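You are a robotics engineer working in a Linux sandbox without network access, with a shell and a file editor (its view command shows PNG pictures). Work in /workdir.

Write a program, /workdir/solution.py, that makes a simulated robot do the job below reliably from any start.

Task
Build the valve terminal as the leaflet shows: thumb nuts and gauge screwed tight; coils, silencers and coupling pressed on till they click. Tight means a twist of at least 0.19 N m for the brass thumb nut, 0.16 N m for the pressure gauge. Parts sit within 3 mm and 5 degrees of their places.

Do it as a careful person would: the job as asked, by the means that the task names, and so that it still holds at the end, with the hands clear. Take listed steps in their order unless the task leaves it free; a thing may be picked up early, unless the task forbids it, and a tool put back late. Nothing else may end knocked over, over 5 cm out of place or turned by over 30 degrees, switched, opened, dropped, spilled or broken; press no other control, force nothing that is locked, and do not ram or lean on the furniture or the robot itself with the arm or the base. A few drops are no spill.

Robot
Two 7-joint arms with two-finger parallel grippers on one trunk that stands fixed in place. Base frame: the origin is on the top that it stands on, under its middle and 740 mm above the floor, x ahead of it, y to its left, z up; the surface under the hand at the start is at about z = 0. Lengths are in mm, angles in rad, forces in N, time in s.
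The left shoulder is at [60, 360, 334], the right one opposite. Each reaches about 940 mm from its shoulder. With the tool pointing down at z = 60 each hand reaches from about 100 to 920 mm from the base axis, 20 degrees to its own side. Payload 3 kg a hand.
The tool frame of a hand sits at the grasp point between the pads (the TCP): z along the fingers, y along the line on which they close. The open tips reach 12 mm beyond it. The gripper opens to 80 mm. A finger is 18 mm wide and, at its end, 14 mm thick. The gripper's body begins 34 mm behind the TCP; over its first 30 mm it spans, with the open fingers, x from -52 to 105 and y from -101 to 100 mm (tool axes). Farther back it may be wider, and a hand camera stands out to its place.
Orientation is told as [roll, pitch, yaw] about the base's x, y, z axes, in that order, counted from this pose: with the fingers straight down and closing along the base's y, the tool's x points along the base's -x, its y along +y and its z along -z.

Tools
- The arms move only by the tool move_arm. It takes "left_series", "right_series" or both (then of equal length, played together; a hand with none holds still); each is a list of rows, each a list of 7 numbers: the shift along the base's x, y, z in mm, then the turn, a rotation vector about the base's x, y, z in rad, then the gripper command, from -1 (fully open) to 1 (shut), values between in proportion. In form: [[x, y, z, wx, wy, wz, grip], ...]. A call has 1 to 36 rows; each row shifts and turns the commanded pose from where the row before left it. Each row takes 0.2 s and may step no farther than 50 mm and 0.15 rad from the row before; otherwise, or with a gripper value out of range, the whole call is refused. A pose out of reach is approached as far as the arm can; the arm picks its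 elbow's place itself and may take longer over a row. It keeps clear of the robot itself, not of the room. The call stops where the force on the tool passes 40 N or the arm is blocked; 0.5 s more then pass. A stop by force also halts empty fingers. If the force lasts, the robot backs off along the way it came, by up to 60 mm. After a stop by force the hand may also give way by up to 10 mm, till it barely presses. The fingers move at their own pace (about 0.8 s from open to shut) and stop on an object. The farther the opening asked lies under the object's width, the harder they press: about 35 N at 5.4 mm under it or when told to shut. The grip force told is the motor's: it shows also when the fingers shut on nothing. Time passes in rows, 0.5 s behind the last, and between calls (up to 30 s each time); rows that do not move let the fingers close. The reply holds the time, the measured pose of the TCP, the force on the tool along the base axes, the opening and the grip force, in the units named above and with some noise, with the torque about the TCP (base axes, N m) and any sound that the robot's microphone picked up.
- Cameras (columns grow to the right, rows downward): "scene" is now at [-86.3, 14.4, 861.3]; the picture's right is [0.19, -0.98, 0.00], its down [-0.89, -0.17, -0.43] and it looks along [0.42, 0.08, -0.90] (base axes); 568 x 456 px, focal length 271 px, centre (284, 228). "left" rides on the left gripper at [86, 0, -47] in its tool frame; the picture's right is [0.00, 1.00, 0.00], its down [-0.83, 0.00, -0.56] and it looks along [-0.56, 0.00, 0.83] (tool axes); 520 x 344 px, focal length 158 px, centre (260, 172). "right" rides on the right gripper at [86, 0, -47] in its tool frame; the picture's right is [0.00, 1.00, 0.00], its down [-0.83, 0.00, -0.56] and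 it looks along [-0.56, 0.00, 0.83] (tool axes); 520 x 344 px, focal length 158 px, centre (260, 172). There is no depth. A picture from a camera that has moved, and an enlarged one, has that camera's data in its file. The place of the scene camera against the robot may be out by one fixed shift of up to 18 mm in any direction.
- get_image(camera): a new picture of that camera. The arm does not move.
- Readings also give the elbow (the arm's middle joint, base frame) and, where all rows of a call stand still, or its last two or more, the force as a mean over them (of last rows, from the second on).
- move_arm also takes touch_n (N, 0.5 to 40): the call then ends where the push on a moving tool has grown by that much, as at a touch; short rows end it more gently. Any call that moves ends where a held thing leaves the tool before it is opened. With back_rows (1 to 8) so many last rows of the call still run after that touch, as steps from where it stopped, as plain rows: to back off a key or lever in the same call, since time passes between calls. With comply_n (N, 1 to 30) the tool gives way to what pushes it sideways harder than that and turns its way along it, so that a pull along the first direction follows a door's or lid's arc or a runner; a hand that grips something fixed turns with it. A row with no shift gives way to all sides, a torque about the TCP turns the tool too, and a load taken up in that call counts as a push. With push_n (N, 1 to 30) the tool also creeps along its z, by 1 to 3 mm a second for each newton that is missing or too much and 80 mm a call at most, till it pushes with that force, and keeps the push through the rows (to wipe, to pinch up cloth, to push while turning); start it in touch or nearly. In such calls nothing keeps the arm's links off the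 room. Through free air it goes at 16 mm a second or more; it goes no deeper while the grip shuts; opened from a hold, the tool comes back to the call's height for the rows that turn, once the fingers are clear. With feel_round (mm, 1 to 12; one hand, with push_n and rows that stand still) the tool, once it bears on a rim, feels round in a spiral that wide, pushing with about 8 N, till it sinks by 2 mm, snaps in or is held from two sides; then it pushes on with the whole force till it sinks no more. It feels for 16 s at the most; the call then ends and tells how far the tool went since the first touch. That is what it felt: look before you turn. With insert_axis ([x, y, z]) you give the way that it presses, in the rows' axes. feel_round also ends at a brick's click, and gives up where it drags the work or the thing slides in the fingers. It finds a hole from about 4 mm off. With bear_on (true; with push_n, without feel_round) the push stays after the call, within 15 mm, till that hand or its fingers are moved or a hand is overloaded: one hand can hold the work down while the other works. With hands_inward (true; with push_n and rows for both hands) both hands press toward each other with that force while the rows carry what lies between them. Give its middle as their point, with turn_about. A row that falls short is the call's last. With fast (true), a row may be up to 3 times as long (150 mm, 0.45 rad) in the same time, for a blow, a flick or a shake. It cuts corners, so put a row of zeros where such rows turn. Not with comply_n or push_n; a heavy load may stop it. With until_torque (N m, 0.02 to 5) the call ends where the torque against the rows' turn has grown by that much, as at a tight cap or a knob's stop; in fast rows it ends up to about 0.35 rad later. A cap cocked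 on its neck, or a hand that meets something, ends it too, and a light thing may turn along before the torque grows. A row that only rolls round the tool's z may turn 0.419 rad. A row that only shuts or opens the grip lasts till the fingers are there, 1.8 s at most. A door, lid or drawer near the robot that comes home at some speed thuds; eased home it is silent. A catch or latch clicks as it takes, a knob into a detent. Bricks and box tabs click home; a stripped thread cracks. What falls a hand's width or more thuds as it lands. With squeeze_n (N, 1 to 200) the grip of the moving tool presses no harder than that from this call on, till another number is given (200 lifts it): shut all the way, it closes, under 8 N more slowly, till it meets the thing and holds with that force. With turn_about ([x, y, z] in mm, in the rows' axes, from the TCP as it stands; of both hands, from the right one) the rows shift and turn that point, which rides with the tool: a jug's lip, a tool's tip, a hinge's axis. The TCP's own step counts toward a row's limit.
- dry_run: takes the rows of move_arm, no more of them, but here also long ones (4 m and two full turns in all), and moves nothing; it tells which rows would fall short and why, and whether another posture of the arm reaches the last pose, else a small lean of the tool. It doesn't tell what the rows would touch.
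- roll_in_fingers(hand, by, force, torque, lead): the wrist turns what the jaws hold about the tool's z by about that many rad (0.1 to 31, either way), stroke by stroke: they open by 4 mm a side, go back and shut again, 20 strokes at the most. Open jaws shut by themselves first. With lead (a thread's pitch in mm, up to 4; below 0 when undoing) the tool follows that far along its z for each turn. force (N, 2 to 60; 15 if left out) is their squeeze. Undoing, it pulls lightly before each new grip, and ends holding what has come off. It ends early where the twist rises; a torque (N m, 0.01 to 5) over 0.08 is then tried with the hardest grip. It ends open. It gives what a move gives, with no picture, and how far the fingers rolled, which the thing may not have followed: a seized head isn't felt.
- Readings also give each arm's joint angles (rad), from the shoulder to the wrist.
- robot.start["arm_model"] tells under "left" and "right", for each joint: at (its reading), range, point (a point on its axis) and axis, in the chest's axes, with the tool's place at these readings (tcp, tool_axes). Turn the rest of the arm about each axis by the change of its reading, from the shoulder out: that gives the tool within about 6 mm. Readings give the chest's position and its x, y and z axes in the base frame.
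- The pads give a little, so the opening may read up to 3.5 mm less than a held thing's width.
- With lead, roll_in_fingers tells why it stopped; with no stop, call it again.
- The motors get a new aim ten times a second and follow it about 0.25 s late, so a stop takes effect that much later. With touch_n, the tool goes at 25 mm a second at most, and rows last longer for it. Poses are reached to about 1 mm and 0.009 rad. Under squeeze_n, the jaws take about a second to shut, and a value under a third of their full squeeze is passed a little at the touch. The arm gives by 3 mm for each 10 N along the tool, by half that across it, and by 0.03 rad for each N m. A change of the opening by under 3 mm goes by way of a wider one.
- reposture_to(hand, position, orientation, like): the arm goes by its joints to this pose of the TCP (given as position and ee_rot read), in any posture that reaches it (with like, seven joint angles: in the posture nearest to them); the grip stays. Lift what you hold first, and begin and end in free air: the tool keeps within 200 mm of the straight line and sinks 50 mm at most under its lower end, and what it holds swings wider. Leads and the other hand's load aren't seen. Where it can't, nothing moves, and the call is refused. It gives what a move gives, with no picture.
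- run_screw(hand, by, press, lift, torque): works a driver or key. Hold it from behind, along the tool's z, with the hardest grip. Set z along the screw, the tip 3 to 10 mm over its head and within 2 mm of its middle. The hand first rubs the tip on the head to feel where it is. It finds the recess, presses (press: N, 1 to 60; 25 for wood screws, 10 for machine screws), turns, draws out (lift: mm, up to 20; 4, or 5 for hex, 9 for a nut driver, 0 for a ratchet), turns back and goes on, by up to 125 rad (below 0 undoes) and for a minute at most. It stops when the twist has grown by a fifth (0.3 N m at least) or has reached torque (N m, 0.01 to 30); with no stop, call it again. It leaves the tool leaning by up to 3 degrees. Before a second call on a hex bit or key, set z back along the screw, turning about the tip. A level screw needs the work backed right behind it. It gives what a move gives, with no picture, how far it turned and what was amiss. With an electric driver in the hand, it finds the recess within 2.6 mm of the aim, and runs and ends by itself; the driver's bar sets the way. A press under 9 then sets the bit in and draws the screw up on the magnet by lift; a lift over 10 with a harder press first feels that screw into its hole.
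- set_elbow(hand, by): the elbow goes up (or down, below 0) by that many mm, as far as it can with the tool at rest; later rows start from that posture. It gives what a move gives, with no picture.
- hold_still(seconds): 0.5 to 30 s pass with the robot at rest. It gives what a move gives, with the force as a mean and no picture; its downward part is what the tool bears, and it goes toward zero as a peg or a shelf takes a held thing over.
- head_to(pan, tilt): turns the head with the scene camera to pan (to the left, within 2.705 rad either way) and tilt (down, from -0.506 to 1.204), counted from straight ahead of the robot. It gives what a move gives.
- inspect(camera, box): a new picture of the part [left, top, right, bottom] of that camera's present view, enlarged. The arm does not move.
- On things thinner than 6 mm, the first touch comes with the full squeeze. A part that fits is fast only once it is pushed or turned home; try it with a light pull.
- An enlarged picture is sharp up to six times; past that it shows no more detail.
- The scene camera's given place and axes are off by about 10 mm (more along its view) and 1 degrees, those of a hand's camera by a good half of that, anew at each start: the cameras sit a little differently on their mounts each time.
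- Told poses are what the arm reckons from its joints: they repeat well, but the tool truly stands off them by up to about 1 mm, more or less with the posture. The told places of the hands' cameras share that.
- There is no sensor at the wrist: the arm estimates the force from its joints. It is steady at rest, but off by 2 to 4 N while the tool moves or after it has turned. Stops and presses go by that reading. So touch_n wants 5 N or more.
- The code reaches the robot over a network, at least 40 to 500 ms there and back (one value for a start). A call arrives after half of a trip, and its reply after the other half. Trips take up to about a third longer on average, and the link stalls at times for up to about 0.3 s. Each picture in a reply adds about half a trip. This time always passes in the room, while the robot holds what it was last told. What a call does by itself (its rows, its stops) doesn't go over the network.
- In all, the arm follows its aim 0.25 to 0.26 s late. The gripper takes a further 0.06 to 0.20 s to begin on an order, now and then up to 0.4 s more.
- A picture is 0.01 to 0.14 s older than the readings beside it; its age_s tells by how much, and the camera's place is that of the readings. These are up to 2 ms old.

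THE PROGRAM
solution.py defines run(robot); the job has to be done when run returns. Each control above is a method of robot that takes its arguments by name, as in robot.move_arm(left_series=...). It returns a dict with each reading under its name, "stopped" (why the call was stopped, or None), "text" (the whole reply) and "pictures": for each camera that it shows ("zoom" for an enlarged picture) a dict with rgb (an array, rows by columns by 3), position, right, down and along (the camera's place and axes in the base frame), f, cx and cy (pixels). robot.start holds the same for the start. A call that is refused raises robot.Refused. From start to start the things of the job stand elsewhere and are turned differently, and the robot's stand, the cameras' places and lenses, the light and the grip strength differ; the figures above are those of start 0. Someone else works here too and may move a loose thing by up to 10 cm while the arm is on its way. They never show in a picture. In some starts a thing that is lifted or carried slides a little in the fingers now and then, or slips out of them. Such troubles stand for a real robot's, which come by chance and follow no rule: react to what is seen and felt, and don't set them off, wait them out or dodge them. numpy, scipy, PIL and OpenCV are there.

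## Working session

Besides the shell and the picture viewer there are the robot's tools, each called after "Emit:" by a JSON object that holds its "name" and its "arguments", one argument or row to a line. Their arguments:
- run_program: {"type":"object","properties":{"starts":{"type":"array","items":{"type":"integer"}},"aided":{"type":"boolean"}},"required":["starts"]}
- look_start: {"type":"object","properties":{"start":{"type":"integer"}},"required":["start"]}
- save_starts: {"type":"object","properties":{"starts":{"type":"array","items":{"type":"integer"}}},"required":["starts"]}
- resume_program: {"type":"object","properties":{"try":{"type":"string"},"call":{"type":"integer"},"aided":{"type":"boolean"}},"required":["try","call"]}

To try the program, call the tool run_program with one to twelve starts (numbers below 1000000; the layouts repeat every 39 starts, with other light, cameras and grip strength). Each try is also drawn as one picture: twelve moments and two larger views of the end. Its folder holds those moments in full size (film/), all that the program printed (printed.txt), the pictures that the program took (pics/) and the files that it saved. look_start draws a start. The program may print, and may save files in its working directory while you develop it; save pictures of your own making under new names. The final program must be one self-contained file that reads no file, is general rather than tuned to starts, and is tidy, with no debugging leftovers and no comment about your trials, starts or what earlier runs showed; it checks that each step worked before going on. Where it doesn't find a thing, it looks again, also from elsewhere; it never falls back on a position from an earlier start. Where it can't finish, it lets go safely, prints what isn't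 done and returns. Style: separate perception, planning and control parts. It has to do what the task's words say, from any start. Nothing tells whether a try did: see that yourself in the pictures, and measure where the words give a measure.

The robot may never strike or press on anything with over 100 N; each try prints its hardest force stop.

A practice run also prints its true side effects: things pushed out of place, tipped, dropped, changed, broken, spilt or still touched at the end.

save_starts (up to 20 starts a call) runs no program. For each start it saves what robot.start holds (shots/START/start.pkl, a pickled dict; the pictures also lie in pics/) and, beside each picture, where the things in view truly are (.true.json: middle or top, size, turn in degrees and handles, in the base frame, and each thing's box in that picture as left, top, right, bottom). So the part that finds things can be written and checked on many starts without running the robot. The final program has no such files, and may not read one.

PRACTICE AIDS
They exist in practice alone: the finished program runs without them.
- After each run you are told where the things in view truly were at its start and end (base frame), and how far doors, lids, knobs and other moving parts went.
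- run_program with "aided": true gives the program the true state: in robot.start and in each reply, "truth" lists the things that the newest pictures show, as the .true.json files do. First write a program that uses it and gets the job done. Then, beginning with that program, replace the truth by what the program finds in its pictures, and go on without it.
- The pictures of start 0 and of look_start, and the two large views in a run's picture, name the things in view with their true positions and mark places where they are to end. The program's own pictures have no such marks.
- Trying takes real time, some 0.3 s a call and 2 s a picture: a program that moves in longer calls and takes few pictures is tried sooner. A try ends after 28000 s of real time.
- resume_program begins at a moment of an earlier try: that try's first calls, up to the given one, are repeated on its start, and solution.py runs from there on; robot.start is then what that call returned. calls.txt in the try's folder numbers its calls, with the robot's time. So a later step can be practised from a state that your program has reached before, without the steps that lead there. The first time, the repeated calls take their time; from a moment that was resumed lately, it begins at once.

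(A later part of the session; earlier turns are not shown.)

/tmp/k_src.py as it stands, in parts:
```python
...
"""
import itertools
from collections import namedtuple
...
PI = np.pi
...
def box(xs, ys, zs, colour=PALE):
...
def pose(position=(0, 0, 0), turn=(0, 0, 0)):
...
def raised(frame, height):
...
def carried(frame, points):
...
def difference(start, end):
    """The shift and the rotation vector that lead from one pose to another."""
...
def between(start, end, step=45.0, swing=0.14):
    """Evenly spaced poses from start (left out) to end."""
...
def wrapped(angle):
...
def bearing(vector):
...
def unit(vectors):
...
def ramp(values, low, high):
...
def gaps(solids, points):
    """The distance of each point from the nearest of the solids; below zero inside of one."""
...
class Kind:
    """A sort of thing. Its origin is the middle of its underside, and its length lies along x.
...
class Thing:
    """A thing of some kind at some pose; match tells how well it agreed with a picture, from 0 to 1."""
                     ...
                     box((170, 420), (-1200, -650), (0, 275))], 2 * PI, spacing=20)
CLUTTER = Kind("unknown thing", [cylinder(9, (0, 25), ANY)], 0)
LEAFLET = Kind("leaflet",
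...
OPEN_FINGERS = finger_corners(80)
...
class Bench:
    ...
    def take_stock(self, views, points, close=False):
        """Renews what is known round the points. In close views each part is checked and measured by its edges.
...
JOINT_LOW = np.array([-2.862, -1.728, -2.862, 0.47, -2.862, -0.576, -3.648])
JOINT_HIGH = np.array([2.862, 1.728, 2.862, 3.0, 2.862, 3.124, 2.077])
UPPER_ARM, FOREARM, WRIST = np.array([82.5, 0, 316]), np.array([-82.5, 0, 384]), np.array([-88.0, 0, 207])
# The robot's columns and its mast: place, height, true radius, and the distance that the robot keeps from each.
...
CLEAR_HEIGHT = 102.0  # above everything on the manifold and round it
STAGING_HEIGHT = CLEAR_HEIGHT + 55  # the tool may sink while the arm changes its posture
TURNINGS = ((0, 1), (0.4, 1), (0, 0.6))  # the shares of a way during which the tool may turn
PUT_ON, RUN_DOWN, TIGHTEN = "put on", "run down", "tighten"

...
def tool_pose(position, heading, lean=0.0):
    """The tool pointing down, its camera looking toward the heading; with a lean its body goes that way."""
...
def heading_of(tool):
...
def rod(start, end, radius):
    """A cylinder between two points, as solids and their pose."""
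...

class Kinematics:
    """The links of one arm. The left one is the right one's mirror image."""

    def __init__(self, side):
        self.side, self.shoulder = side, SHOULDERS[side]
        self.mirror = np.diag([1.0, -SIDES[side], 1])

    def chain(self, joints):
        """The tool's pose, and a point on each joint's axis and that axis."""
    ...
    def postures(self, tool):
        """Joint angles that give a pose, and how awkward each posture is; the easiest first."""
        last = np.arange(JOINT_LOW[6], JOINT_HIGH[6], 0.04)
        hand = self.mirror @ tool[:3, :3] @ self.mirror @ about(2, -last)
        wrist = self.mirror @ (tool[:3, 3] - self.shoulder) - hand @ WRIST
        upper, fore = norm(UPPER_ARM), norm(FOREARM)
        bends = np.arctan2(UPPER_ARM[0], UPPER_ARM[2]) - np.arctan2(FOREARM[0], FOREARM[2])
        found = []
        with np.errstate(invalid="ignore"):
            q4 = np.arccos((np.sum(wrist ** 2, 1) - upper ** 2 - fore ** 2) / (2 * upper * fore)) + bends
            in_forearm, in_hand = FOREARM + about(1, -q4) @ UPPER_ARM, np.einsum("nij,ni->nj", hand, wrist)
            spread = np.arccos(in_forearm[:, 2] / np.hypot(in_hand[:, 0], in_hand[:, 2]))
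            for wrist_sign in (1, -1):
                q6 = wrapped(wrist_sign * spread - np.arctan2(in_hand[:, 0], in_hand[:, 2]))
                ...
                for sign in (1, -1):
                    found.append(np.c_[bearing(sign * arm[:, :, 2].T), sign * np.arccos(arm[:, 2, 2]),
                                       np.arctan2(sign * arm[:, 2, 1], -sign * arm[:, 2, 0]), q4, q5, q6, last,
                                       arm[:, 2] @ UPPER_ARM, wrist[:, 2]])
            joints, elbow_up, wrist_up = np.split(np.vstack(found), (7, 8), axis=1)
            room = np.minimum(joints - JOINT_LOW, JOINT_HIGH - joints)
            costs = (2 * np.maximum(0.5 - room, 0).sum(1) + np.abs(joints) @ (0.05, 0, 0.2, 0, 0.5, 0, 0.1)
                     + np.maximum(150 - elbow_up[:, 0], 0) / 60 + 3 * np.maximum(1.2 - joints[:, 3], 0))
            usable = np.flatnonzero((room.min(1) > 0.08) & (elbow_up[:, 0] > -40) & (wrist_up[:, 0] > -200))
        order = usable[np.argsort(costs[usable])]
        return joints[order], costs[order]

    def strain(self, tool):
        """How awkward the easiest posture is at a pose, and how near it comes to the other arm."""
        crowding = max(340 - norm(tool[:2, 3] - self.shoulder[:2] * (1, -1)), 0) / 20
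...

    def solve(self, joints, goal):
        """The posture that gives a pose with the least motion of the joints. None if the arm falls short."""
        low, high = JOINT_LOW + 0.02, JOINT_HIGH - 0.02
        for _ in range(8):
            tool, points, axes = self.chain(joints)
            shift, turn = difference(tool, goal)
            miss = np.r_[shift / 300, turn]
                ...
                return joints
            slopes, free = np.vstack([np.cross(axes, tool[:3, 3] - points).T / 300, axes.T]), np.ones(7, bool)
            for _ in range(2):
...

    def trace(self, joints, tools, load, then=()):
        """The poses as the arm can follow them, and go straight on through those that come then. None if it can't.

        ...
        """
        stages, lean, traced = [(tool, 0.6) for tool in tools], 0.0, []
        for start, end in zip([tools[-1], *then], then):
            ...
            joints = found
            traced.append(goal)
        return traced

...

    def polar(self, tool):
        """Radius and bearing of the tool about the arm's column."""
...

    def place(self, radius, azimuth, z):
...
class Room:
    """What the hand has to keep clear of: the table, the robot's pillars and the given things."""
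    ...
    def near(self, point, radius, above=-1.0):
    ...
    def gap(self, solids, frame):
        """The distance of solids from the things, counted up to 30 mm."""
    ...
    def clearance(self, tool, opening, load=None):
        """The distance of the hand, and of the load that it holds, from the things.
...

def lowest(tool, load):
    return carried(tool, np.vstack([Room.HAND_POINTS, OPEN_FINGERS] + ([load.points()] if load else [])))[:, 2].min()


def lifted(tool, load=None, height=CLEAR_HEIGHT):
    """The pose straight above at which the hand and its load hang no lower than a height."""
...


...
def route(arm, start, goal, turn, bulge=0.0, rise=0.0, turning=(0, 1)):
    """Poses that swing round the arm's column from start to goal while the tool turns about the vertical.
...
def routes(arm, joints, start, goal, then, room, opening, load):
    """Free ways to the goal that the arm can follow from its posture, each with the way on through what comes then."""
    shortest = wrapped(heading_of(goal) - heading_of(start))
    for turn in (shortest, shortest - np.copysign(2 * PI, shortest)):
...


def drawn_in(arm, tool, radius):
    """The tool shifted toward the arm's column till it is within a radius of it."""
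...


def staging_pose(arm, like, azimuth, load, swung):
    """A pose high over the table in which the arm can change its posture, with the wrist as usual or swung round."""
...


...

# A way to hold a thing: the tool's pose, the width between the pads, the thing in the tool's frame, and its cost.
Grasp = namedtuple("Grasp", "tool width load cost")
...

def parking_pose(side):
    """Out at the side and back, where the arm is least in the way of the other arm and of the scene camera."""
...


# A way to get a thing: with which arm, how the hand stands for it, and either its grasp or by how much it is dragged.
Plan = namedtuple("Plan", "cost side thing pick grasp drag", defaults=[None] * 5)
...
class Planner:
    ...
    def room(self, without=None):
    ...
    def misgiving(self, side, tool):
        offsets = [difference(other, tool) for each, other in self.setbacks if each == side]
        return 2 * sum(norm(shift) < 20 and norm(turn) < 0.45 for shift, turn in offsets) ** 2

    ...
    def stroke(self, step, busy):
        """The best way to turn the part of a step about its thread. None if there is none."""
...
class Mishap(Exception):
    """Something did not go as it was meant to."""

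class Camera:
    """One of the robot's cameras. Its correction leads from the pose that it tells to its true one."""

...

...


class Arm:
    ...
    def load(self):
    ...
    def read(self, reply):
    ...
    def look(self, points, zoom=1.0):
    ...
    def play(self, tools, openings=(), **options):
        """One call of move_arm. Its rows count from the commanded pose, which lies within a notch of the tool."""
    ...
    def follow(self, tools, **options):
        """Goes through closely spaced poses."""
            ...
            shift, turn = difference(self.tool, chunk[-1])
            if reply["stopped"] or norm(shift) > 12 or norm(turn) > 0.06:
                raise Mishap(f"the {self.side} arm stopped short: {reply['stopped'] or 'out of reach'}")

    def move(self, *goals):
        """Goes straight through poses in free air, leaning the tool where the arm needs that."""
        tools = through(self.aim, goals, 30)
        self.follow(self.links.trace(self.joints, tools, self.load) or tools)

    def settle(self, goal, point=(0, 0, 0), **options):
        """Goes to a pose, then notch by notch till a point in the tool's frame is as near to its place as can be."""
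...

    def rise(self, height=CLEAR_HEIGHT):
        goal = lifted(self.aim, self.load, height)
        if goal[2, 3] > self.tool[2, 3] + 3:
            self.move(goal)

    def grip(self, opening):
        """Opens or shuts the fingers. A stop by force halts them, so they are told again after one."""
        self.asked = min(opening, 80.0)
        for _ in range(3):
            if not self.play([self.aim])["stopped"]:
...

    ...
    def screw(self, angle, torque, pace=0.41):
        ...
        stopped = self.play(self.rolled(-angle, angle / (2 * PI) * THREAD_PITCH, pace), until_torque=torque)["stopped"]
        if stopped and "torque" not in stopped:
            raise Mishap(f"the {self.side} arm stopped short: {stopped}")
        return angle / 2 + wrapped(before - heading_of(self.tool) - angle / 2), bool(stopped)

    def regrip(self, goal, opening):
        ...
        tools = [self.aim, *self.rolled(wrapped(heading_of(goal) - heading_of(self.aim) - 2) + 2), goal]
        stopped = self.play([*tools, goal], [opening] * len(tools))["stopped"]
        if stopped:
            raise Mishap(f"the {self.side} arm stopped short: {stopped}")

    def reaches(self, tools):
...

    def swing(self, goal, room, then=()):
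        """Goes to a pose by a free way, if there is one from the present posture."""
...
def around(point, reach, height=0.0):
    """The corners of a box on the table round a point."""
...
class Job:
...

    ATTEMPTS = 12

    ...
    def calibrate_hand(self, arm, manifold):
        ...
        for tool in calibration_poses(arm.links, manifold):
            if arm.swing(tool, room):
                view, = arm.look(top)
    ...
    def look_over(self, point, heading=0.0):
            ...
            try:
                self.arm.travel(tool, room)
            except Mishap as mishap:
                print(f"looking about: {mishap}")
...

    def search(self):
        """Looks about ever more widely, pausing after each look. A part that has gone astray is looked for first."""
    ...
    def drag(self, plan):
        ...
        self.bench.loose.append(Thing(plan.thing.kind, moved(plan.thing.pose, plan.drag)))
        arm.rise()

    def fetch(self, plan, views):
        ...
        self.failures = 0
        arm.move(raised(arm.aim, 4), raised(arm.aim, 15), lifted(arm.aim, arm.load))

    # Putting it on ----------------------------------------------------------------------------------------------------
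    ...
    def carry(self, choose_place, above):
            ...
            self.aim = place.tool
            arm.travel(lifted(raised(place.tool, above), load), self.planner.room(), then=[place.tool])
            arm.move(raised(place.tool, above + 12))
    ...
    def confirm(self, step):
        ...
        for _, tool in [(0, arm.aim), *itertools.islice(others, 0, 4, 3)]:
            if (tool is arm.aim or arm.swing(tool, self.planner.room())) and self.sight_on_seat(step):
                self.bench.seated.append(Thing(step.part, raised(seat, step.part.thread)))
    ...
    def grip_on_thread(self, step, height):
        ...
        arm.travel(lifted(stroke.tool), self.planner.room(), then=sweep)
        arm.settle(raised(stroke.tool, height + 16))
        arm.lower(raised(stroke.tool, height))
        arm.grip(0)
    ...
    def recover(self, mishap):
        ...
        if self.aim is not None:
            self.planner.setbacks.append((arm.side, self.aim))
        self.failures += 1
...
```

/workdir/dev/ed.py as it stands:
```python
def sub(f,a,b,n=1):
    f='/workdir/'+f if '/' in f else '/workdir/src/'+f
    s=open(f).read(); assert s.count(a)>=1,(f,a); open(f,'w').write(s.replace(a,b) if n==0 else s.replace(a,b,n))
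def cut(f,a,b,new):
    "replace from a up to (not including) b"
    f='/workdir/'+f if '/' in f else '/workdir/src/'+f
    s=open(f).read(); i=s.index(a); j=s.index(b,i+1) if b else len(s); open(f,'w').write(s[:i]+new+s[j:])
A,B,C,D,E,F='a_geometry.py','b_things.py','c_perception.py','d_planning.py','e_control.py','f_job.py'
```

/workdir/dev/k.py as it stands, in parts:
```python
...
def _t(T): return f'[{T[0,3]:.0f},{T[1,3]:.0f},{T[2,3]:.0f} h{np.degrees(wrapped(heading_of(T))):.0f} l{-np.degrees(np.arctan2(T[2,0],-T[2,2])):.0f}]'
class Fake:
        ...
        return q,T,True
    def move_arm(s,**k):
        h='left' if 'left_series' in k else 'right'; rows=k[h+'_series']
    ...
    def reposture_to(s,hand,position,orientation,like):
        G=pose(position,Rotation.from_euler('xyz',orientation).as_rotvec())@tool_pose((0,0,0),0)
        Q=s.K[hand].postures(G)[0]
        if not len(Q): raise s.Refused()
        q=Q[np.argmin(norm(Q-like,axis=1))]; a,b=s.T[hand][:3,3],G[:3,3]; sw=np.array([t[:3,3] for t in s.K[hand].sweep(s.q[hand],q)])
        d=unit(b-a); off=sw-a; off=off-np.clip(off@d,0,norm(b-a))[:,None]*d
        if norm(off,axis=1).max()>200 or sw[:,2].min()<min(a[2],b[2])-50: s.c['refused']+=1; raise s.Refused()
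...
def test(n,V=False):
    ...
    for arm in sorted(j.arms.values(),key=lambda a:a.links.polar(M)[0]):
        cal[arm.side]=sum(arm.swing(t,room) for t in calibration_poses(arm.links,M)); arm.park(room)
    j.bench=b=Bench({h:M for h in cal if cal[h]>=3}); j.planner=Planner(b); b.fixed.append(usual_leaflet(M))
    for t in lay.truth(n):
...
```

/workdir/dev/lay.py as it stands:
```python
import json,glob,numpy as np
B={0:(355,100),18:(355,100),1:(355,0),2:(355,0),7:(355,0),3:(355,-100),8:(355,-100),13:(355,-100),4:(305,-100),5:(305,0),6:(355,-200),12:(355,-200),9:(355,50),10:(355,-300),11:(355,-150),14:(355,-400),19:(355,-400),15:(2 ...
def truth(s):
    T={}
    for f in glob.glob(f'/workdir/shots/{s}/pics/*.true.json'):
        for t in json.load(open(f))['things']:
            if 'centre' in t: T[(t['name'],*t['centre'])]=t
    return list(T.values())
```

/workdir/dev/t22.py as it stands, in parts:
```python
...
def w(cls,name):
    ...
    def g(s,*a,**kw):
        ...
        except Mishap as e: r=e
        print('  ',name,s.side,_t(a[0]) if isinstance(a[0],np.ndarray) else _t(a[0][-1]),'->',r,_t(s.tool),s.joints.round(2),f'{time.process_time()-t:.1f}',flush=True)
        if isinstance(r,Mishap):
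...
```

```bash
cd /workdir/dev && cat > p14.py <<'E'
from ed import *
sub(D,'''STAGING_HEIGHT = CLEAR_HEIGHT + 55  # the tool may sink while the arm changes its posture
''','')
sub(D,'''PUT_ON, RUN_DOWN''','''RANDOM = np.random.default_rng(0)
PUT_ON, RUN_DOWN''')
cut(D,'''                    found.append(np.c_[bearing(sign''','''    def strain''','''                    found.append(np.c_[bearing(sign * arm[:, :, 2].T), sign * np.arccos(arm[:, 2, 2]),
                                       np.arctan2(sign * arm[:, 2, 1], -sign * arm[:, 2, 0]), q4, q5, q6, last]
                                 [wrist[:, 2] > -200])
            joints = np.vstack(found)
            joints = joints[(np.minimum(joints - JOINT_LOW, JOINT_HIGH - joints).min(1) > 0.08)
                            & (elbow_height(joints) > -40)]
        costs = awkwardness(joints)
        return joints[np.argsort(costs)], np.sort(costs)

''')
sub(D,'''class Kinematics:''','''def elbow_height(joints):
    """How far the elbow is over the shoulder."""
    return np.cos(joints[..., 1]) * UPPER_ARM[2] - np.sin(joints[..., 1]) * np.cos(joints[..., 2]) * UPPER_ARM[0]


def awkwardness(joints):
    """It grows as joints near their stops, as the arm twists, as the elbow drops, and as the arm stretches."""
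    return (2 * np.maximum(0.5 - np.minimum(joints - JOINT_LOW, JOINT_HIGH - joints), 0).sum(-1)
            + np.abs(joints) @ (0.05, 0, 0.2, 0, 0.5, 0, 0.1) + np.maximum(150 - elbow_height(joints), 0) / 60
            + 3 * np.maximum(1.2 - joints[..., 3], 0))


# Poses of the tool along a way, and the joint angles at each.
Trace = namedtuple("Trace", "tools postures")


class Kinematics:''')
cut(D,'''        """How awkward the easiest posture is at a pose''','''    def solve''','''        """How awkward the easiest posture is at a pose, and how near that lies to either arm's column."""
        crowding = max(340 - norm(tool[:2, 3] - self.shoulder[:2] * (1, -1)), 0) / 20
        cramping = 2 * ramp(self.polar(tool)[0], 350, 320)
        return min(self.postures(raised(tool, 20) if cramping else tool)[1], default=np.inf) + crowding + cramping

''')
cut(D,'''        for _ in range(8):
            tool, points''','''            slopes, free =''','''        before = np.inf
        for _ in range(30):
            tool, points, axes = self.chain(joints)
            shift, turn = difference(tool, goal)
            miss = np.r_[shift / 300, turn]
            if norm(miss) < 0.005:
                return joints
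            if norm(miss) > 0.97 * before:
                break
            before = norm(miss)
''')
sub(D,"stages, lean, traced = [(tool, 0.6) for tool in tools], 0.0, []","stages, lean, traced = [(tool, 0.6) for tool in tools], 0.0, Trace([], [])")
cut(D,'''            traced.append(goal)''','''    def polar''','''            traced.tools.append(goal)
            traced.postures.append(joints)
        return traced

    def arrivals(self, joints, goal, then, load):
        """Unlike postures at the goal from which the arm gets on through the poses that come then, the best first."""
        first, tried = (then or [goal])[0], []
        postures, costs = self.postures(first)
        for posture in postures[np.argsort(costs + 0.1 * norm(postures - joints, axis=1))]:
            if all(norm(posture - other) > 0.7 for other in tried):
                tried.append(posture)
                upward = self.trace(posture, between(first, goal, 30), load)
                if upward and self.trace(upward.postures[-1], upward.tools[-1:], load, then):
                    yield upward.postures[-1]

''')
cut(D,'''    shortest = wrapped(heading_of(goal)''','''def drawn_in''','''    shortest, tolerable = wrapped(heading_of(goal) - heading_of(start)), arm.strain(goal) + 2
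    for turn in (shortest, shortest - np.copysign(2 * PI, shortest)):
        ways = (route(arm, start, goal, turn, bulge, rise, turning)
                for rise in (0, 130) for bulge in (0, -70, 70, -150, 150) for turning in TURNINGS)
        for tools in itertools.islice((way for way in ways if room.is_free(way[:-1], opening, load)), 4):
            traced = arm.trace(joints, tools, load, then)
            if traced and awkwardness(traced.postures[len(tools) - 1]) < tolerable and room.is_free(
                    [leaned for tool, leaned in zip(tools[:-1], traced.tools) if leaned is not tool], opening, load, 4):
                yield traced.tools[:len(tools)], traced.tools[len(tools):]


def joint_route(arm, start, end, room, opening, load):
    """Postures through which the joints can go evenly from one posture to another. None if no free way is found.

    Branches are grown at random from both ends until two of them can be joined.
    """
    ends = [arm.chain(joints)[0] for joints in (start, end)]
    floor = min(70, *(lowest(tool, load) - 1 for tool in ends))
    margin = min(12, *(room.clearance(tool, opening, load) - 1 for tool in ends))
    reach, tall = max(560, *(arm.polar(tool)[0] + 30 for tool in ends)), room.near(arm.shoulder, 1000, 100)

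    def is_free(joints):
        tool, (_, _, shoulder, elbow, wrist, _, _), _ = arm.chain(joints)
        if lowest(tool, load) < floor or arm.polar(tool)[0] > reach or tool[2, 3] > 650 or min(elbow[2], wrist[2]) < 150:
            return False
        solids, frame = rod(shoulder, elbow, 70)
        return (gaps(solids, carried(inv(frame) @ tool, extent(load))).min() > 0
                and room.near(tool[:3, 3], 330, floor - 15).clearance(tool, opening, load) > margin
                and tall.gap(*rod(elbow, wrist, 70)) > 0)

    def steps(a, b, size):
        return list(np.linspace(a, b, int(np.abs(b - a).max() / size) + 2)[1:])

    def joined(a, b):
        postures = steps(a, b, 0.06 if floor == 70 else 0.015)
        return all(map(is_free, postures[::-5] + postures))

    def nearest(tree, joints):
        return min(tree, key=lambda branch: norm(branch[-1] - joints))

    trees = [[start]], [[end]]
    for attempt in range(400):
        target = RANDOM.uniform(JOINT_LOW + 0.15, JOINT_HIGH - 0.15) if attempt else start
        branch = nearest(trees[attempt % 2], target)
        tip = branch[-1] + unit(target - branch[-1]) * RANDOM.uniform(0.2, 1)
        if joined(branch[-1], tip):
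            trees[attempt % 2].append(branch + [tip])
            first, second = (nearest(tree, tip) for tree in trees)
            if joined(first[-1], second[-1]):
                way, rest = [start], first[1:] + second[::-1]
                while rest:
                    skip = next(k for k in reversed(range(len(rest))) if k == 0 or joined(way[-1], rest[k]))
                    way, rest = way + steps(way[-1], rest[skip], 1.0), rest[skip + 1:]
                return way[1:]
    return None


''')
cut(D,'def staging_pose','# A way to hold a thing','')
cut(D,'def parking_pose','# A way to get a thing','')
sub(D,'''UPPER_ARM, FOREARM''','''# Out at the side and back, where an arm is least in the way of the other one and of the scene camera.
PARKED = np.array([-2.6, -0.3, 0.3, 2.4, 0.1, 1.04, -0.06])
UPPER_ARM, FOREARM''')
sub(D,'''        return 2 * sum(norm(shift) < 20 and norm(turn) < 0.45 for shift, turn in offsets) ** 2''','''        turns = np.array([norm(turn) for shift, turn in offsets if norm(shift) < 20])
        return len(turns) + 2 * np.sum(turns < 0.45) ** 2''')

sub(E,'''class Camera:''','''class OutOfReach(Mishap):
    """An arm fell short of a pose without touching anything."""


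class Camera:''')
cut(E,'''            if reply["stopped"] or norm(shift)''','''    def move''','''            self.check(reply["stopped"])
            if norm(shift) > 12 or norm(turn) > 0.06:
                raise OutOfReach(f"the {self.side} arm fell short of {chunk[-1][:3, 3].round()}")

    def check(self, stopped):
        if stopped:
            raise Mishap(f"the {self.side} arm was stopped: {stopped}")

''')
sub(E,'''        self.follow(self.links.trace(self.joints, tools, self.load) or tools)''','''        traced = self.links.trace(self.joints, tools, self.load)
        self.follow(traced.tools if traced else tools)''')
cut(E,'''    def rise(''','''    def grip(''','''    def rise(self, height=CLEAR_HEIGHT):
        """Goes straight up, gently at first, till it clears a height or as far as it can."""
        goal = lifted(self.aim, self.load, height)
        way = goal[2, 3] - self.aim[2, 3]
        if way > 8:
            with contextlib.suppress(OutOfReach):
                self.move(*(raised(self.aim, step) for step in (4, 15) if step < way), goal)

''')
sub(E,'''        if stopped and "torque" not in stopped:
            raise Mishap(f"the {self.side} arm stopped short: {stopped}")
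''','''        if stopped and "torque" not in stopped:
            self.check(stopped)
''')
sub(E,'''        stopped = self.play([*tools, goal], [opening] * len(tools))["stopped"]
        if stopped:
            raise Mishap(f"the {self.side} arm stopped short: {stopped}")
''','''        self.check(self.play([*tools, goal], [opening] * len(tools))["stopped"])
''')
cut(E,'''    def swing(''',None,'''    def swing(self, goal, room, then):
        """Goes to a pose by rows, if there is a free way from the present posture. Tells whether it did."""
        ways = routes(self.links, self.joints, self.tool, goal, then, room, max(self.opening, self.asked), self.load)
        for tools, onward in itertools.islice(ways, 3):
            if self.reaches(tools + onward):
                with contextlib.suppress(OutOfReach):
                    self.follow(tools)
                    return True
                break
        return False

    def reposture(self, joints, room):
        """Goes to a posture by the joints, if there is a free way. Tells whether it did."""
        for _ in range(2):
            way = joint_route(self.links, self.joints, joints, room, self.opening, self.load)
            if not way:
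                break
            with contextlib.suppress(self.robot.Refused):
                for posture in way:
                    tool = self.links.chain(posture)[0] @ tool_pose((0, 0, 0), 0)
                    angles = Rotation.from_matrix(tool[:3, :3]).as_euler("xyz")
                    reply = self.read(self.robot.reposture_to(hand=self.side, position=tool[:3, 3].tolist(),
                                                              orientation=angles.tolist(), like=posture.tolist()))
                    self.aim = self.tool
                    self.check(reply["stopped"])
                return True
        return False

    def gets_to(self, goal, room, then=()):
        """Tries to go to a pose in free air, in a posture from which it gets on through the poses that come then."""
        self.rise()
        if lowest(self.tool, self.load) > CLEAR_HEIGHT - 12 and self.swing(goal, room, then):
            return True
        return any(self.reposture(joints, room) and self.swing(goal, room, then)
                   for joints in itertools.islice(self.links.arrivals(self.joints, goal, then, self.load), 4))

    def travel(self, goal, room, then):
        if not self.gets_to(goal, room, then):
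            raise Mishap(f"the {self.side} arm finds no way to {goal[:3, 3].round()}")

    def park(self, room):
        self.rise()
        if not self.reposture(PARKED, room):
            self.travel(self.links.chain(PARKED)[0], room, ())
''')
sub(A,'import itertools','import contextlib\nimport itertools')
sub(F,"if arm.swing(tool, room):","if arm.gets_to(tool, room):")
sub(F,"arm.swing(tool, self.planner.room())","arm.gets_to(tool, self.planner.room())")
cut(F,'''            try:
                self.arm.travel(tool, room)''','''    def search''','''            if self.arm.gets_to(tool, room):
                self.bench.take_stock(self.arm.look(around(point, 200, 50), 1.9), around(point, 240))
                return

''')
sub(F,"        arm.move(raised(arm.aim, 4), raised(arm.aim, 15), lifted(arm.aim, arm.load))\n","        arm.rise()\n")
sub(F,"self.planner.room(), then=[place.tool])","self.planner.room(), [raised(place.tool, above), place.tool])")
sub(F,"        arm.settle(raised(stroke.tool, height + 16))\n","        arm.move(raised(stroke.tool, height + 16))\n")
E
python p14.py && sed -i 's/b.fixed.append(usual_leaflet(M))/b.fixed.append(usual_leaflet(M)); b.seen[:]=True/' k.py && sed -i "s/_t(a\[0\]) if isinstance(a\[0\],np.ndarray) else _t(a\[0\]\[-1\])/_t(a[0]) if a[0].ndim==2 else a[0].round(2)/" t22.py; export OMP_NUM_THREADS=1 OPENBLAS_NUM_THREADS=1; python -c "
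from k import *
from k import _t
print(_t(Kinematics('right').chain(PARKED)[0]),Kinematics('right').chain(PARKED)[0][:3,2])"; (timeout 200 python t22.py 0 1 > /tmp/k1.txt & timeout 200 python t22.py 14 1 > /tmp/k2.txt; wait); grep -v "move\|settle\|swing.*True\|travel.*None" /tmp/k1.txt /tmp/k2.txt -h | cut -c1-170 | head -120
```

```text
[-233,-698,325 h-132 l-1] [ 0.00506338  0.00735495 -0.99996013]Traceback (most recent call last):
  File "/workdir/dev/t22.py", line 19, in <module>
    test(int(sys.argv[1]),True)
    ~~~~^^^^^^^^^^^^^^^^^^^^^^^
  File "/workdir/dev/k.py", line 46, in test
    arm.rise(308); arm.move(drawn_in(arm.links,arm.aim,420)); arm.park(Room([]))
                                                              ~~~~~~~~^^^^^^^^^^
  File "/tmp/k_src.py", line 1656, in park
    if not self.reposture(PARKED, room):
           ~~~~~~~~~~~~~~^^^^^^^^^^^^^^
  File "/workdir/dev/t22.py", line 8, in g
    try: r=f(s,*a,**kw)
           ~^^^^^^^^^^^
  File "/tmp/k_src.py", line 1628, in reposture
    way = joint_route(self.links, self.joints, joints, room, self.opening, self.load)
  File "/tmp/k_src.py", line 1166, in joint_route
    if joined(branch[-1], tip):
       ~~~~~~^^^^^^^^^^^^^^^^^
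  File "/tmp/k_src.py", line 1156, in joined
    return all(map(is_free, postures[::-5] + postures))
  File "/tmp/k_src.py", line 1147, in is_free
    return (gaps(solids, carried(inv(frame) @ tool, extent(load))).min() > 0
                                                    ^^^^^^
NameError: name 'extent' is not defined
Traceback (most recent call last):
  File "/workdir/dev/t22.py", line 19, in <module>
    test(int(sys.argv[1]),True)
    ~~~~^^^^^^^^^^^^^^^^^^^^^^^
  File "/workdir/dev/k.py", line 46, in test
    arm.rise(308); arm.move(drawn_in(arm.links,arm.aim,420)); arm.park(Room([]))
                                                              ~~~~~~~~^^^^^^^^^^
  File "/tmp/k_src.py", line 1656, in park
    if not self.reposture(PARKED, room):
           ~~~~~~~~~~~~~~^^^^^^^^^^^^^^
  File "/workdir/dev/t22.py", line 8, in g
    try: r=f(s,*a,**kw)
           ~^^^^^^^^^^^
  File "/tmp/k_src.py", line 1628, in reposture
    way = joint_route(self.links, self.joints, joints, room, self.opening, self.load)
  File "/tmp/k_src.py", line 1166, in joint_route
    if joined(branch[-1], tip):
       ~~~~~~^^^^^^^^^^^^^^^^^
  File "/tmp/k_src.py", line 1156, in joined
    return all(map(is_free, postures[::-5] + postures))
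  File "/tmp/k_src.py", line 1147, in is_free
    return (gaps(solids, carried(inv(frame) @ tool, extent(load))).min() > 0
                                                    ^^^^^^
NameError: name 'extent' is not defined
```

```bash
cd /workdir/dev && cat > p15.py <<'E'
from ed import *
cut(D,'def lowest(','def lifted','''def extent(load):
    """Points all over the open hand and its load, in the tool's frame."""
    return np.vstack([Room.HAND_POINTS, OPEN_FINGERS] + ([load.points()] if load else []))


def lowest(tool, load):
    return carried(tool, extent(load))[:, 2].min()


''')
sub(D,"margin = min(12, *(room.clearance(tool, opening, load) - 1 for tool in ends))","margin = np.clip(min(room.clearance(tool, opening, load) for tool in ends) - 2, 0, 12)")
sub(B,'''CLUTTER = ''','''UNSEEN = Kind("whatever may stand on the benches", [box((250, 900), (-1200, 1200), (0, 280))], 2 * PI, spacing=20)
CLUTTER = ''')
sub(F,"arm.park(Room([]))","arm.park(Room([Thing(UNSEEN, pose())]))")
sub('dev/k.py',"arm.park(Room([]))","arm.park(Room([Thing(UNSEEN, pose())]))")
sub('dev/k.py',"arm.swing(t,room)","arm.gets_to(t,room)")
E
python p15.py; export OMP_NUM_THREADS=1 OPENBLAS_NUM_THREADS=1; (timeout 200 python t22.py 0 1 > /tmp/k1.txt & timeout 200 python t22.py 14 1 > /tmp/k2.txt; wait); grep -v "move\|settle\|swing.*True\|travel.*None" /tmp/k1.txt /tmp/k2.txt -h | sed 's/  */ /g' | cut -c1-150 | head -120
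```

```text
Traceback (most recent call last):
  File "/workdir/dev/t22.py", line 19, in <module>
    test(int(sys.argv[1]),True)
    ~~~~^^^^^^^^^^^^^^^^^^^^^^^
  File "/workdir/dev/k.py", line 46, in test
    arm.rise(308); arm.move(drawn_in(arm.links,arm.aim,420)); arm.park(Room([Thing(UNSEEN, pose())]))
                                                              ~~~~~~~~^^^^^^^^^^^^^^^^^^^^^^^^^^^^^^^
  File "/tmp/k_src.py", line 1662, in park
    if not self.reposture(PARKED, room):
           ~~~~~~~~~~~~~~^^^^^^^^^^^^^^
  File "/workdir/dev/t22.py", line 8, in g
    try: r=f(s,*a,**kw)
           ~^^^^^^^^^^^
  File "/tmp/k_src.py", line 1641, in reposture
    reply = self.read(self.robot.reposture_to(hand=self.side, position=tool[:3, 3].tolist(),
                      ~~~~~~~~~~~~~~~~~~~~~~~^^^^^^^^^^^^^^^^^^^^^^^^^^^^^^^^^^^^^^^^^^^^^^^
  File "/workdir/dev/k.py", line 38, in reposture_to
    q=Q[np.argmin(norm(Q-like,axis=1))]; a,b=s.T[hand][:3,3],G[:3,3]; sw=np.array([t[:3,3] for t in s.K[hand].sweep(s.q[hand],q)])
                                                                                                    ^^^^^^^^^^^^^^^
AttributeError: 'Kinematics' object has no attribute 'sweep'
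Traceback (most recent call last):
  File "/workdir/dev/t22.py", line 19, in <module>
    test(int(sys.argv[1]),True)
    ~~~~^^^^^^^^^^^^^^^^^^^^^^^
  File "/workdir/dev/k.py", line 46, in test
    arm.rise(308); arm.move(drawn_in(arm.links,arm.aim,420)); arm.park(Room([Thing(UNSEEN, pose())]))
                                                              ~~~~~~~~^^^^^^^^^^^^^^^^^^^^^^^^^^^^^^^
  File "/tmp/k_src.py", line 1662, in park
    if not self.reposture(PARKED, room):
           ~~~~~~~~~~~~~~^^^^^^^^^^^^^^
  File "/workdir/dev/t22.py", line 8, in g
    try: r=f(s,*a,**kw)
           ~^^^^^^^^^^^
  File "/tmp/k_src.py", line 1641, in reposture
    reply = self.read(self.robot.reposture_to(hand=self.side, position=tool[:3, 3].tolist(),
                      ~~~~~~~~~~~~~~~~~~~~~~~^^^^^^^^^^^^^^^^^^^^^^^^^^^^^^^^^^^^^^^^^^^^^^^
  File "/workdir/dev/k.py", line 38, in reposture_to
    q=Q[np.argmin(norm(Q-like,axis=1))]; a,b=s.T[hand][:3,3],G[:3,3]; sw=np.array([t[:3,3] for t in s.K[hand].sweep(s.q[hand],q)])
                                                                                                    ^^^^^^^^^^^^^^^
AttributeError: 'Kinematics' object has no attribute 'sweep'
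```

```bash
cd /workdir/dev && python - <<'E'
from ed import *
cut('dev/k.py',"        Q=s.K[hand].postures","        d=unit(b-a)","        q=np.array(like); a,b=s.T[hand][:3,3],G[:3,3]; sw=np.array([s.K[hand].chain(x)[0][:3,3] for x in np.linspace(s.q[hand],q,12)])\n")
sub('dev/k.py',"s.t+=4;","s.t+=2.5;")
E
export OMP_NUM_THREADS=1 OPENBLAS_NUM_THREADS=1; (timeout 200 python t22.py 0 1 > /tmp/k1.txt 2>&1 & timeout 200 python t22.py 14 1 > /tmp/k2.txt 2>&1; wait); grep -v "move\|settle\|swing.*True\|travel.*None" /tmp/k1.txt /tmp/k2.txt -h | sed 's/  */ /g' | cut -c1-150 | head -120
```

```text
 reposture right [-2.6 -0.3 0.3 2.4 0.1 1.04 -0.06] -> True [-233,-698,325 h-132 l-1] [-2.6 -0.3 0.3 2.4 0.1 1.04 -0.06] 0.1
 reposture left [-2.6 -0.3 0.3 2.4 0.1 1.04 -0.06] -> True [-233,698,325 h132 l-1] [-2.6 -0.3 0.3 2.4 0.1 1.04 -0.06] 0.1
 reposture left [-2.6 -0.3 0.3 2.4 0.1 1.04 -0.06] -> True [-233,698,325 h132 l-1] [-2.6 -0.3 0.3 2.4 0.1 1.04 -0.06] 0.1
 reposture right [-2.6 -0.3 0.3 2.4 0.1 1.04 -0.06] -> True [-233,-698,325 h-132 l-1] [-2.6 -0.3 0.3 2.4 0.1 1.04 -0.06] 0.1
 swing left [274,363,114 h-96 l0] -> False [-233,698,325 h132 l-1] [-2.6 -0.3 0.3 2.4 0.1 1.04 -0.06] 0.7
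 reposture left [ 1.4 0.11 -1.52 2.77 -2.84 -0.38 1.07] -> True [275,363,113 h-96 l0] [ 1.4 0.11 -1.52 2.77 -2.84 -0.38 1.07] 0.1
 swing left [355,166,114 h-90 l-0] -> False [274,363,114 h-96 l-0] [ 1.46 0.19 -1.64 2.8 -2.64 -0.4 0.82] 0.6
 reposture left [ 0.54 -0.07 0.04 2.87 0.01 0.34 -0.99] -> True [355,166,114 h-90 l-0] [ 0.54 -0.07 0.04 2.87 0.01 0.34 -0.99] 0.4
put on seal plate left [355,166,114 h-90 l-0] [ 0.5 -0.1 0.1 2.9 0. 0.3 -1. ] 2.4
 swing left [277,408,114 h-88 l0] -> False [355,166,114 h-90 l-0] [ 0.52 -0.08 0.06 2.88 0.02 0.34 -1. ] 0.8
 reposture left [ 1.82 0.17 -2.11 2.82 -2.8 -0.31 0.99] -> True [277,408,120 h-88 l-4] [ 1.82 0.17 -2.11 2.82 -2.8 -0.31 0.99] 0.1
put on seal plate left [355,122,120 h90 l-2] [ 1.2 0.3 -0.6 2.3 -2.8 -0.5 -1.2] 2.5
 swing left [280,303,114 h-83 l0] -> False [355,122,120 h90 l-2] [ 1.2 0.32 -0.59 2.31 -2.83 -0.47 -1.2 ] 0.6
 reposture left [ 1.44 0.12 -1.29 2.73 -2.84 -0.39 1.57] -> True [280,303,114 h-83 l0] [ 1.44 0.12 -1.29 2.73 -2.84 -0.39 1.57] 0.1
 swing left [355,78,114 h-90 l-0] -> False [280,303,114 h-83 l-0] [ 1.56 0.17 -1.45 2.75 -2.7 -0.41 1.39] 0.5
 reposture left [ 0.76 0.05 -0. 2.71 -0. 0.39 -0.81] -> True [354,79,114 h-90 l-0] [ 0.76 0.05 -0. 2.71 -0. 0.39 -0.81] 0.1
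put on seal plate left [355,78,114 h-90 l-0] [ 0.8 0.1 -0. 2.7 -0. 0.4 -0.8] 1.8
 swing left [284,463,114 h-87 l0] -> False [355,78,114 h-90 l-0] [ 0.76 0.05 -0. 2.7 -0. 0.39 -0.81] 0.2
 reposture left [ 0.97 0.34 -1.58 2.75 -2.41 -0.45 0.36] -> True [284,463,115 h-87 l-3] [ 0.97 0.34 -1.58 2.75 -2.41 -0.45 0.36] 0.1
 swing left [355,34,114 h90 l-0] -> False [284,463,115 h-87 l-3] [ 0.98 0.4 -1.6 2.77 -2.33 -0.49 0.27] 0.6
 reposture left [ 2.26 0.6 -1.31 2.52 0.99 0.71 1.72] -> True [355,34,114 h90 l-0] [ 2.26 0.6 -1.31 2.52 0.99 0.71 1.72] 0.1
put on seal plate left [355,34,114 h90 l-0] [ 2.2 0.6 -1.3 2.5 1. 0.7 1.7] 1.5
 swing left [355,166,124 h-90 l0] -> False [216,9,126 h-21 l-6] [ 2.83 0.14 -1.63 2.69 0.35 0.59 0.52] 0.5
 reposture left [ 0.63 -0.11 -0.06 2.88 -0.02 0.38 -0.98] -> True [355,166,124 h-90 l0] [ 0.63 -0.11 -0.06 2.88 -0.02 0.38 -0.98] 0.1
put on solenoid valve left [355,166,114 h-90 l0] [ 0.7 -0.1 -0.1 2.9 -0. 0.3 -1. ] 0.8
put on solenoid valve left [355,122,114 h-90 l0] [ 0.9 -0. -0.2 2.8 -0. 0.4 -0.9] 0.5
put on blanking block left [355,78,114 h-90 l-0] [ 0.9 0.1 -0.2 2.7 0. 0.4 -0.8] 1.2
put on solenoid valve left [355,34,114 h-90 l-0] [ 1.3 0.1 -0.4 2.6 0.1 0.4 -0.8] 1.2
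 reposture left [-2.6 -0.3 0.3 2.4 0.1 1.04 -0.06] -> True [-233,698,325 h132 l-1] [-2.6 -0.3 0.3 2.4 0.1 1.04 -0.06] 0.1
 swing right [598,-256,115 h117 l0] -> False [-233,-698,325 h-132 l-1] [-2.6 -0.3 0.3 2.4 0.1 1.04 -0.06] 2.1
 reposture right [ 0.19 0.35 0. 2.23 -0. 0.56 -1.85] -> True [597,-256,115 h117 l-0] [ 0.19 0.35 0. 2.23 -0. 0.56 -1.85] 0.3
put on clamp bar right [339,5,114 h90 l-0] [ 0.7 0.2 0.2 2.5 -0.1 0.4 -0.6] 3.0
put on thumb nut right [339,208,114 h68 l-0] [ 0.9 0.6 0.2 1.9 -0.2 0.7 0. ] 0.5
run down thumb nut right [339,208,114 h-133 l-0] [ 0.5 0.7 0.7 1.9 -0.6 0.8 -2.5] 0.3
put on thumb nut right [339,-8,114 h45 l-0] [ 0.7 0.1 0.2 2.6 -0.1 0.4 0.2] 0.7
tighten thumb nut right [339,-8,114 h-144 l-0] [ 0.3 0.2 0.6 2.6 -0.2 0.4 -2.7] 0.3
tighten thumb nut right [339,208,114 h-133 l-0] [ 0.6 0.6 0.5 1.9 -0.4 0.8 -2.6] 0.3
tighten thumb nut right [339,-8,114 h-144 l-0] [ 0.3 0.2 0.6 2.6 -0.2 0.4 -2.7] 0.3
put on valve coil right [369,166,114 h0 l-0] [ 1.2 0.5 -0.1 2. 0.1 0.7 1. ] 1.6
put on valve coil right [369,122,114 h67 l-0] [ 1. 0.4 0. 2.1 -0. 0.6 -0.2] 5.8
 reposture right [-2.6 -0.3 0.3 2.4 0.1 1.04 -0.06] -> True [-233,-698,325 h-132 l-1] [-2.6 -0.3 0.3 2.4 0.1 1.04 -0.06] 0.2
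put on valve coil left [369,34,114 h0 l0] [-1.1 -0.4 2. 2.5 0.7 0.6 0.3] 1.1
put on pressure gauge left [287,70,114 h-23 l0] [-1. 0.1 1.8 2.8 -0.3 0.4 0.7] 0.6
tighten pressure gauge left [287,70,114 h36 l0] [-0.5 -0.4 1.6 2.8 0.8 0.5 1. ] 0.4
 reposture left [-2.6 -0.3 0.3 2.4 0.1 1.04 -0.06] -> True [-233,698,325 h132 l-1] [-2.6 -0.3 0.3 2.4 0.1 1.04 -0.06] 0.1
put on silencer right [285,190,117 h-180 l-50] [-0.7 -1. 2. 2.2 -0.1 0.4 -1.4] 1.9
 reposture right [-2.6 -0.3 0.3 2.4 0.1 1.04 -0.06] -> False [285,190,117 h-180 l-50] [-0.72 -0.98 2.05 2.18 -0.13 0.39 -1.43] 0.2
0 (355, 100) {'left': 5, 'right': 5} t604 cpu31 (5.8, 'valve coil') {'rep': 58, 'swap': 4, 'setdown': 1, 'refused': 2}
 reposture right [-2.6 -0.3 0.3 2.4 0.1 1.04 -0.06] -> True [-233,-698,325 h-132 l-1] [-2.6 -0.3 0.3 2.4 0.1 1.04 -0.06] 0.1
 reposture left [-2.6 -0.3 0.3 2.4 0.1 1.04 -0.06] -> True [-233,698,325 h132 l-1] [-2.6 -0.3 0.3 2.4 0.1 1.04 -0.06] 0.1
 reposture right [-2.6 -0.3 0.3 2.4 0.1 1.04 -0.06] -> True [-233,-698,325 h-132 l-1] [-2.6 -0.3 0.3 2.4 0.1 1.04 -0.06] 0.1
 swing left [226,-262,210 h-52 l0] -> False [252,-273,130 h-17 l-0] [ 0.55 0.82 0.86 1.72 -0.74 0.95 1.4 ] 0.9
 reposture left [ 1.25 0.42 0.07 1.82 -0.04 0.9 0.43] -> True [226,-262,210 h-52 l0] [ 1.25 0.42 0.07 1.82 -0.04 0.9 0.43] 0.1
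 reposture left [-2.6 -0.3 0.3 2.4 0.1 1.04 -0.06] -> True [-233,698,325 h132 l-1] [-2.6 -0.3 0.3 2.4 0.1 1.04 -0.06] 0.2
put on seal plate left [355,-334,114 h-90 l-0] [-1.5 -1.1 2.4 1.2 0.7 1.1 -0.7] 2.9
 reposture left [-2.6 -0.3 0.3 2.4 0.1 1.04 -0.06] -> True [-233,698,325 h132 l-1] [-2.6 -0.3 0.3 2.4 0.1 1.04 -0.06] 0.3
 swing right [355,-378,115 h90 l-0] -> False [280,-34,115 h90 l-0] [-0.67 -0.16 1.73 2.73 0.41 0.41 -0.89] 0.6
 reposture right [-2.15 0.46 1.95 2.9 -0.84 0.77 -0.99] -> True [355,-378,123 h89 l-6] [-2.15 0.46 1.95 2.9 -0.84 0.77 -0.99] 0.1
put on seal plate right [355,-378,127 h88 l-1] [-0.9 -0.3 0.9 2.9 0.3 0.7 -1.8] 3.0
 swing right [355,-422,114 h-90 l0] -> False [279,-141,122 h91 l-8] [-1.49 0.26 2.18 2.88 -0.4 0.64 -0.52] 0.7
 reposture right [ 0.62 -0.3 -0.94 2.9 -0.43 0.65 1.63] -> True [355,-423,124 h-88 l-3] [ 0.62 -0.3 -0.94 2.9 -0.43 0.65 1.63] 0.4
 swing right [355,-422,114 h-90 l0] -> False [355,-423,124 h-88 l-3] [ 0.62 -0.3 -0.94 2.9 -0.43 0.65 1.63] 0.6
 reposture right [-1.32 -0.52 1.31 2.9 0.98 0.74 0.64] -> True [355,-422,118 h-90 l-6] [-1.32 -0.52 1.31 2.9 0.98 0.74 0.64] 0.1
put on seal plate right [355,-422,119 h-90 l-5] [-1.3 -0.5 1.2 2.9 0.9 0.7 0.7] 4.1
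put on seal plate right [355,-466,123 h90 l4] [-0.1 -0.2 -0.2 2.9 -0.1 0.6 -1.9] 2.9
 swing right [355,-334,124 h-90 l0] -> False [400,-21,124 h59 l0] [ 0.52 0.18 0.25 2.47 -0.09 0.49 -0.18] 0.6
 reposture right [ 2.15 0.54 -1.91 2.89 0.91 0.84 0.95] -> True [355,-334,129 h-89 l-6] [ 2.15 0.54 -1.91 2.89 0.91 0.84 0.95] 0.2
put on solenoid valve right [355,-334,123 h-90 l-6] [ 2.2 0.5 -1.9 2.9 0.9 0.8 1. ] 1.3
 swing right [355,-378,124 h90 l-0] -> False [451,-198,124 h-44 l-0] [ 1.76 0.26 -1.28 2.63 0.53 0.5 0.78] 0.5
 reposture right [ 1.02 -0.54 -1.22 2.89 -0.91 0.84 -0.93] -> True [355,-378,129 h89 l-7] [ 1.02 -0.54 -1.22 2.89 -0.91 0.84 -0.93] 0.1
put on solenoid valve right [355,-378,123 h90 l-6] [ 1. -0.5 -1.2 2.9 -0.8 0.8 -1. ] 1.7
 swing right [119,-182,124 h-85 l0] -> False [355,-378,123 h90 l-6] [ 1. -0.47 -1.2 2.9 -0.84 0.78 -0.98] 0.8
 travel right [119,-182,124 h-85 l0] -> the right arm finds no way to [ 119. -182. 124.] [355,-378,123 h90 l-6] [ 1. -0.47 -1.2 2.9 -0.84 0.78 -0.98] 
trying again: the right arm finds no way to [ 119. -182. 124.]
 swing right [119,-182,124 h-85 l0] -> False [355,-378,123 h90 l-6] [ 1. -0.47 -1.2 2.9 -0.84 0.78 -0.98] 0.8
 travel right [119,-182,124 h-85 l0] -> the right arm finds no way to [ 119. -182. 124.] [355,-378,123 h90 l-6] [ 1. -0.47 -1.2 2.9 -0.84 0.78 -0.98] 
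```

```bash
cd /workdir/dev && python - <<'E'
from ed import *
sub(E,'''        if lowest(self.tool, self.load) > CLEAR_HEIGHT - 12 and self.swing(goal, room, then):''','''        nearby = abs(self.links.polar(goal)[1] - self.links.polar(self.tool)[1]) < 1.6
        if nearby and lowest(self.tool, self.load) > CLEAR_HEIGHT - 12 and self.swing(goal, room, then):''')
sub(E,'''raise Mishap(f"the {self.side} arm finds no way''','''raise OutOfReach(f"the {self.side} arm finds no way''')
sub(E,'"""An arm fell short of a pose without touching anything."""','"""An arm cannot get to a pose, though it touches nothing."""')
sub(F,"self.planner.setbacks.append((arm.side, self.aim))","self.planner.setbacks += [(arm.side, self.aim)] * (1 + isinstance(mishap, OutOfReach))")
sub(F,"ATTEMPTS = 12","ATTEMPTS = 20")
E
export OMP_NUM_THREADS=1 OPENBLAS_NUM_THREADS=1; (timeout 570 python k.py 0 1 2 3 4 5 6 7 8 9 18 17 > /tmp/k1.txt 2>&1 &  timeout 570 python k.py 10 11 12 13 14 15 16 19 > /tmp/k2.txt 2>&1; wait); cat /tmp/k1.txt /tmp/k2.txt | uniq -c | cut -c1-200
```

```text
      1 0 (355, 100) {'left': 5, 'right': 5} t615 cpu26 (5.5, 'valve coil') {'rep': 84, 'swap': 4, 'setdown': 1}
      1 trying again: the left arm fell short of [280. 254.  34.]
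      3 trying again: the right arm finds no way to [ 160. -222.  118.]
      1 1 (355, 0) {'right': 5, 'left': 5} t624 cpu31 (5.1, 'thumb nut') {'rep': 68, 'swap': 3, 'setdown': 3}
      1 trying again: the left arm fell short of [280. 260.  34.]
      1    FAIL put on blanking block no blanking block was found that the hands can take [array([538., 183.,  14.])]
      1 2 (355, 0) {'right': 5, 'left': 5} t605 cpu39 (10.5, 'blanking block') {'rep': 83, 'swap': 3, 'setdown': 2}
      1 trying again: the left arm finds no way to [249. 331. 124.]
      1 3 (355, -100) {'right': 5, 'left': 5} t595 cpu30 (5.0, 'solenoid valve') {'rep': 70, 'swap': 4, 'setdown': 1, 'refused': 1}
      1 trying again: the left arm finds no way to [230. 266. 114.]
      1    FAIL put on thumb nut no thumb nut was found that the hands can take [array([  42., -241.,    8.])]
      1 4 (305, -100) {'right': 5, 'left': 5} t620 cpu32 (6.3, 'seal plate') {'rep': 90, 'swap': 5, 'setdown': 2}
      1 trying again: the left arm finds no way to [230. 322. 114.]
      1 trying again: the left arm finds no way to [230. 366. 114.]
      1    FAIL put on thumb nut no thumb nut was found that the hands can take [array([ 175., -377.,    8.])]
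      3 trying again: the left arm finds no way to [129. 199. 120.]
      1 5 (305, 0) {'right': 5, 'left': 5} t611 cpu36 (7.8, 'seal plate') {'rep': 81, 'swap': 4, 'setdown': 2}
      1 trying again: the left arm fell short of [142. 229.  50.]
      2 trying again: the right arm finds no way to [ 216. -238.  118.]
      1 6 (355, -200) {'right': 5, 'left': 5} t674 cpu41 (6.5, 'valve coil') {'rep': 92, 'swap': 5, 'setdown': 3}
      1 trying again: the left arm fell short of [287. 266.  34.]
      1 trying again: the left arm finds no way to [ 86. 168. 124.]
      1 7 (355, 0) {'right': 5, 'left': 5} t605 cpu30 (6.4, 'valve coil') {'rep': 82, 'swap': 5, 'setdown': 1}
      1    FAIL put on seal plate too many attempts have failed [array([280., 208.,  12.]), array([280., 266.,  12.]), array([ 418., -660.,    2.])]
      1    FAIL put on clamp bar too many attempts have failed [array([467., -30.,   4.])]
      1 8 (355, -100) {'right': 5, 'left': 5} t1168 cpu122 (93.8, 'seal plate') {'rep': 83, 'swap': 6, 'setdown': 40}
      1    FAIL put on silencer no silencer was found that the hands can take [array([400., -87.,   9.])]
      1 9 (355, 50) {'left': 5, 'right': 5} t673 cpu31 (6.6, 'seal plate') {'rep': 123, 'swap': 6, 'setdown': 2}
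      1 trying again: the left arm finds no way to [214. 212. 125.]
      1 18 (355, 100) {'left': 5, 'right': 5} t611 cpu25 (3.6, 'valve coil') {'rep': 90, 'swap': 3}
      1 trying again: the left arm fell short of [276. 276.  34.]
      1 trying again: the left arm fell short of [156. 143.  46.]
      1 17 (355, -50) {'right': 5, 'left': 5} t669 cpu26 (4.9, 'valve coil') {'rep': 103, 'swap': 5, 'setdown': 1}
      1 trying again: the right arm finds no way to [ 339. -408.  114.]
      1 trying again: the right arm finds no way to [ 184. -275.  138.]
      1 trying again: the right arm finds no way to [ 183. -274.  138.]
      1 10 (355, -300) {'right': 5, 'left': 5} t720 cpu40 (10.4, 'silencer') {'rep': 149, 'swap': 10}
      1 trying again: the right arm fell short of [ 355. -172.   66.]
      1 trying again: the left arm fell short of [167. 104.  22.]
      1 Traceback (most recent call last):
      1   File "/workdir/dev/k.py", line 85, in <module>
      1     if n!='v': test(int(n),'v' in sys.argv)
      1                ~~~~^^^^^^^^^^^^^^^^^^^^^^^^
      1   File "/workdir/dev/k.py", line 75, in test
      1     try: j.persist(j.put_on,step) if work==PUT_ON else j.persist(j.screw,step,True)
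      1                                                        ~~~~~~~~~^^^^^^^^^^^^^^^^^^^
      1   File "/tmp/k_src.py", line 2037, in persist
      1     if action(*arguments):
      1        ~~~~~~^^^^^^^^^^^^
      1   File "/tmp/k_src.py", line 2003, in screw
      1     stroke = self.grip_on_thread(step, thing.pose[2, 3] - step.seat[2, 3])
      1                                        ^^^^^^^^^^
      1 AttributeError: 'NoneType' object has no attribute 'pose'
```

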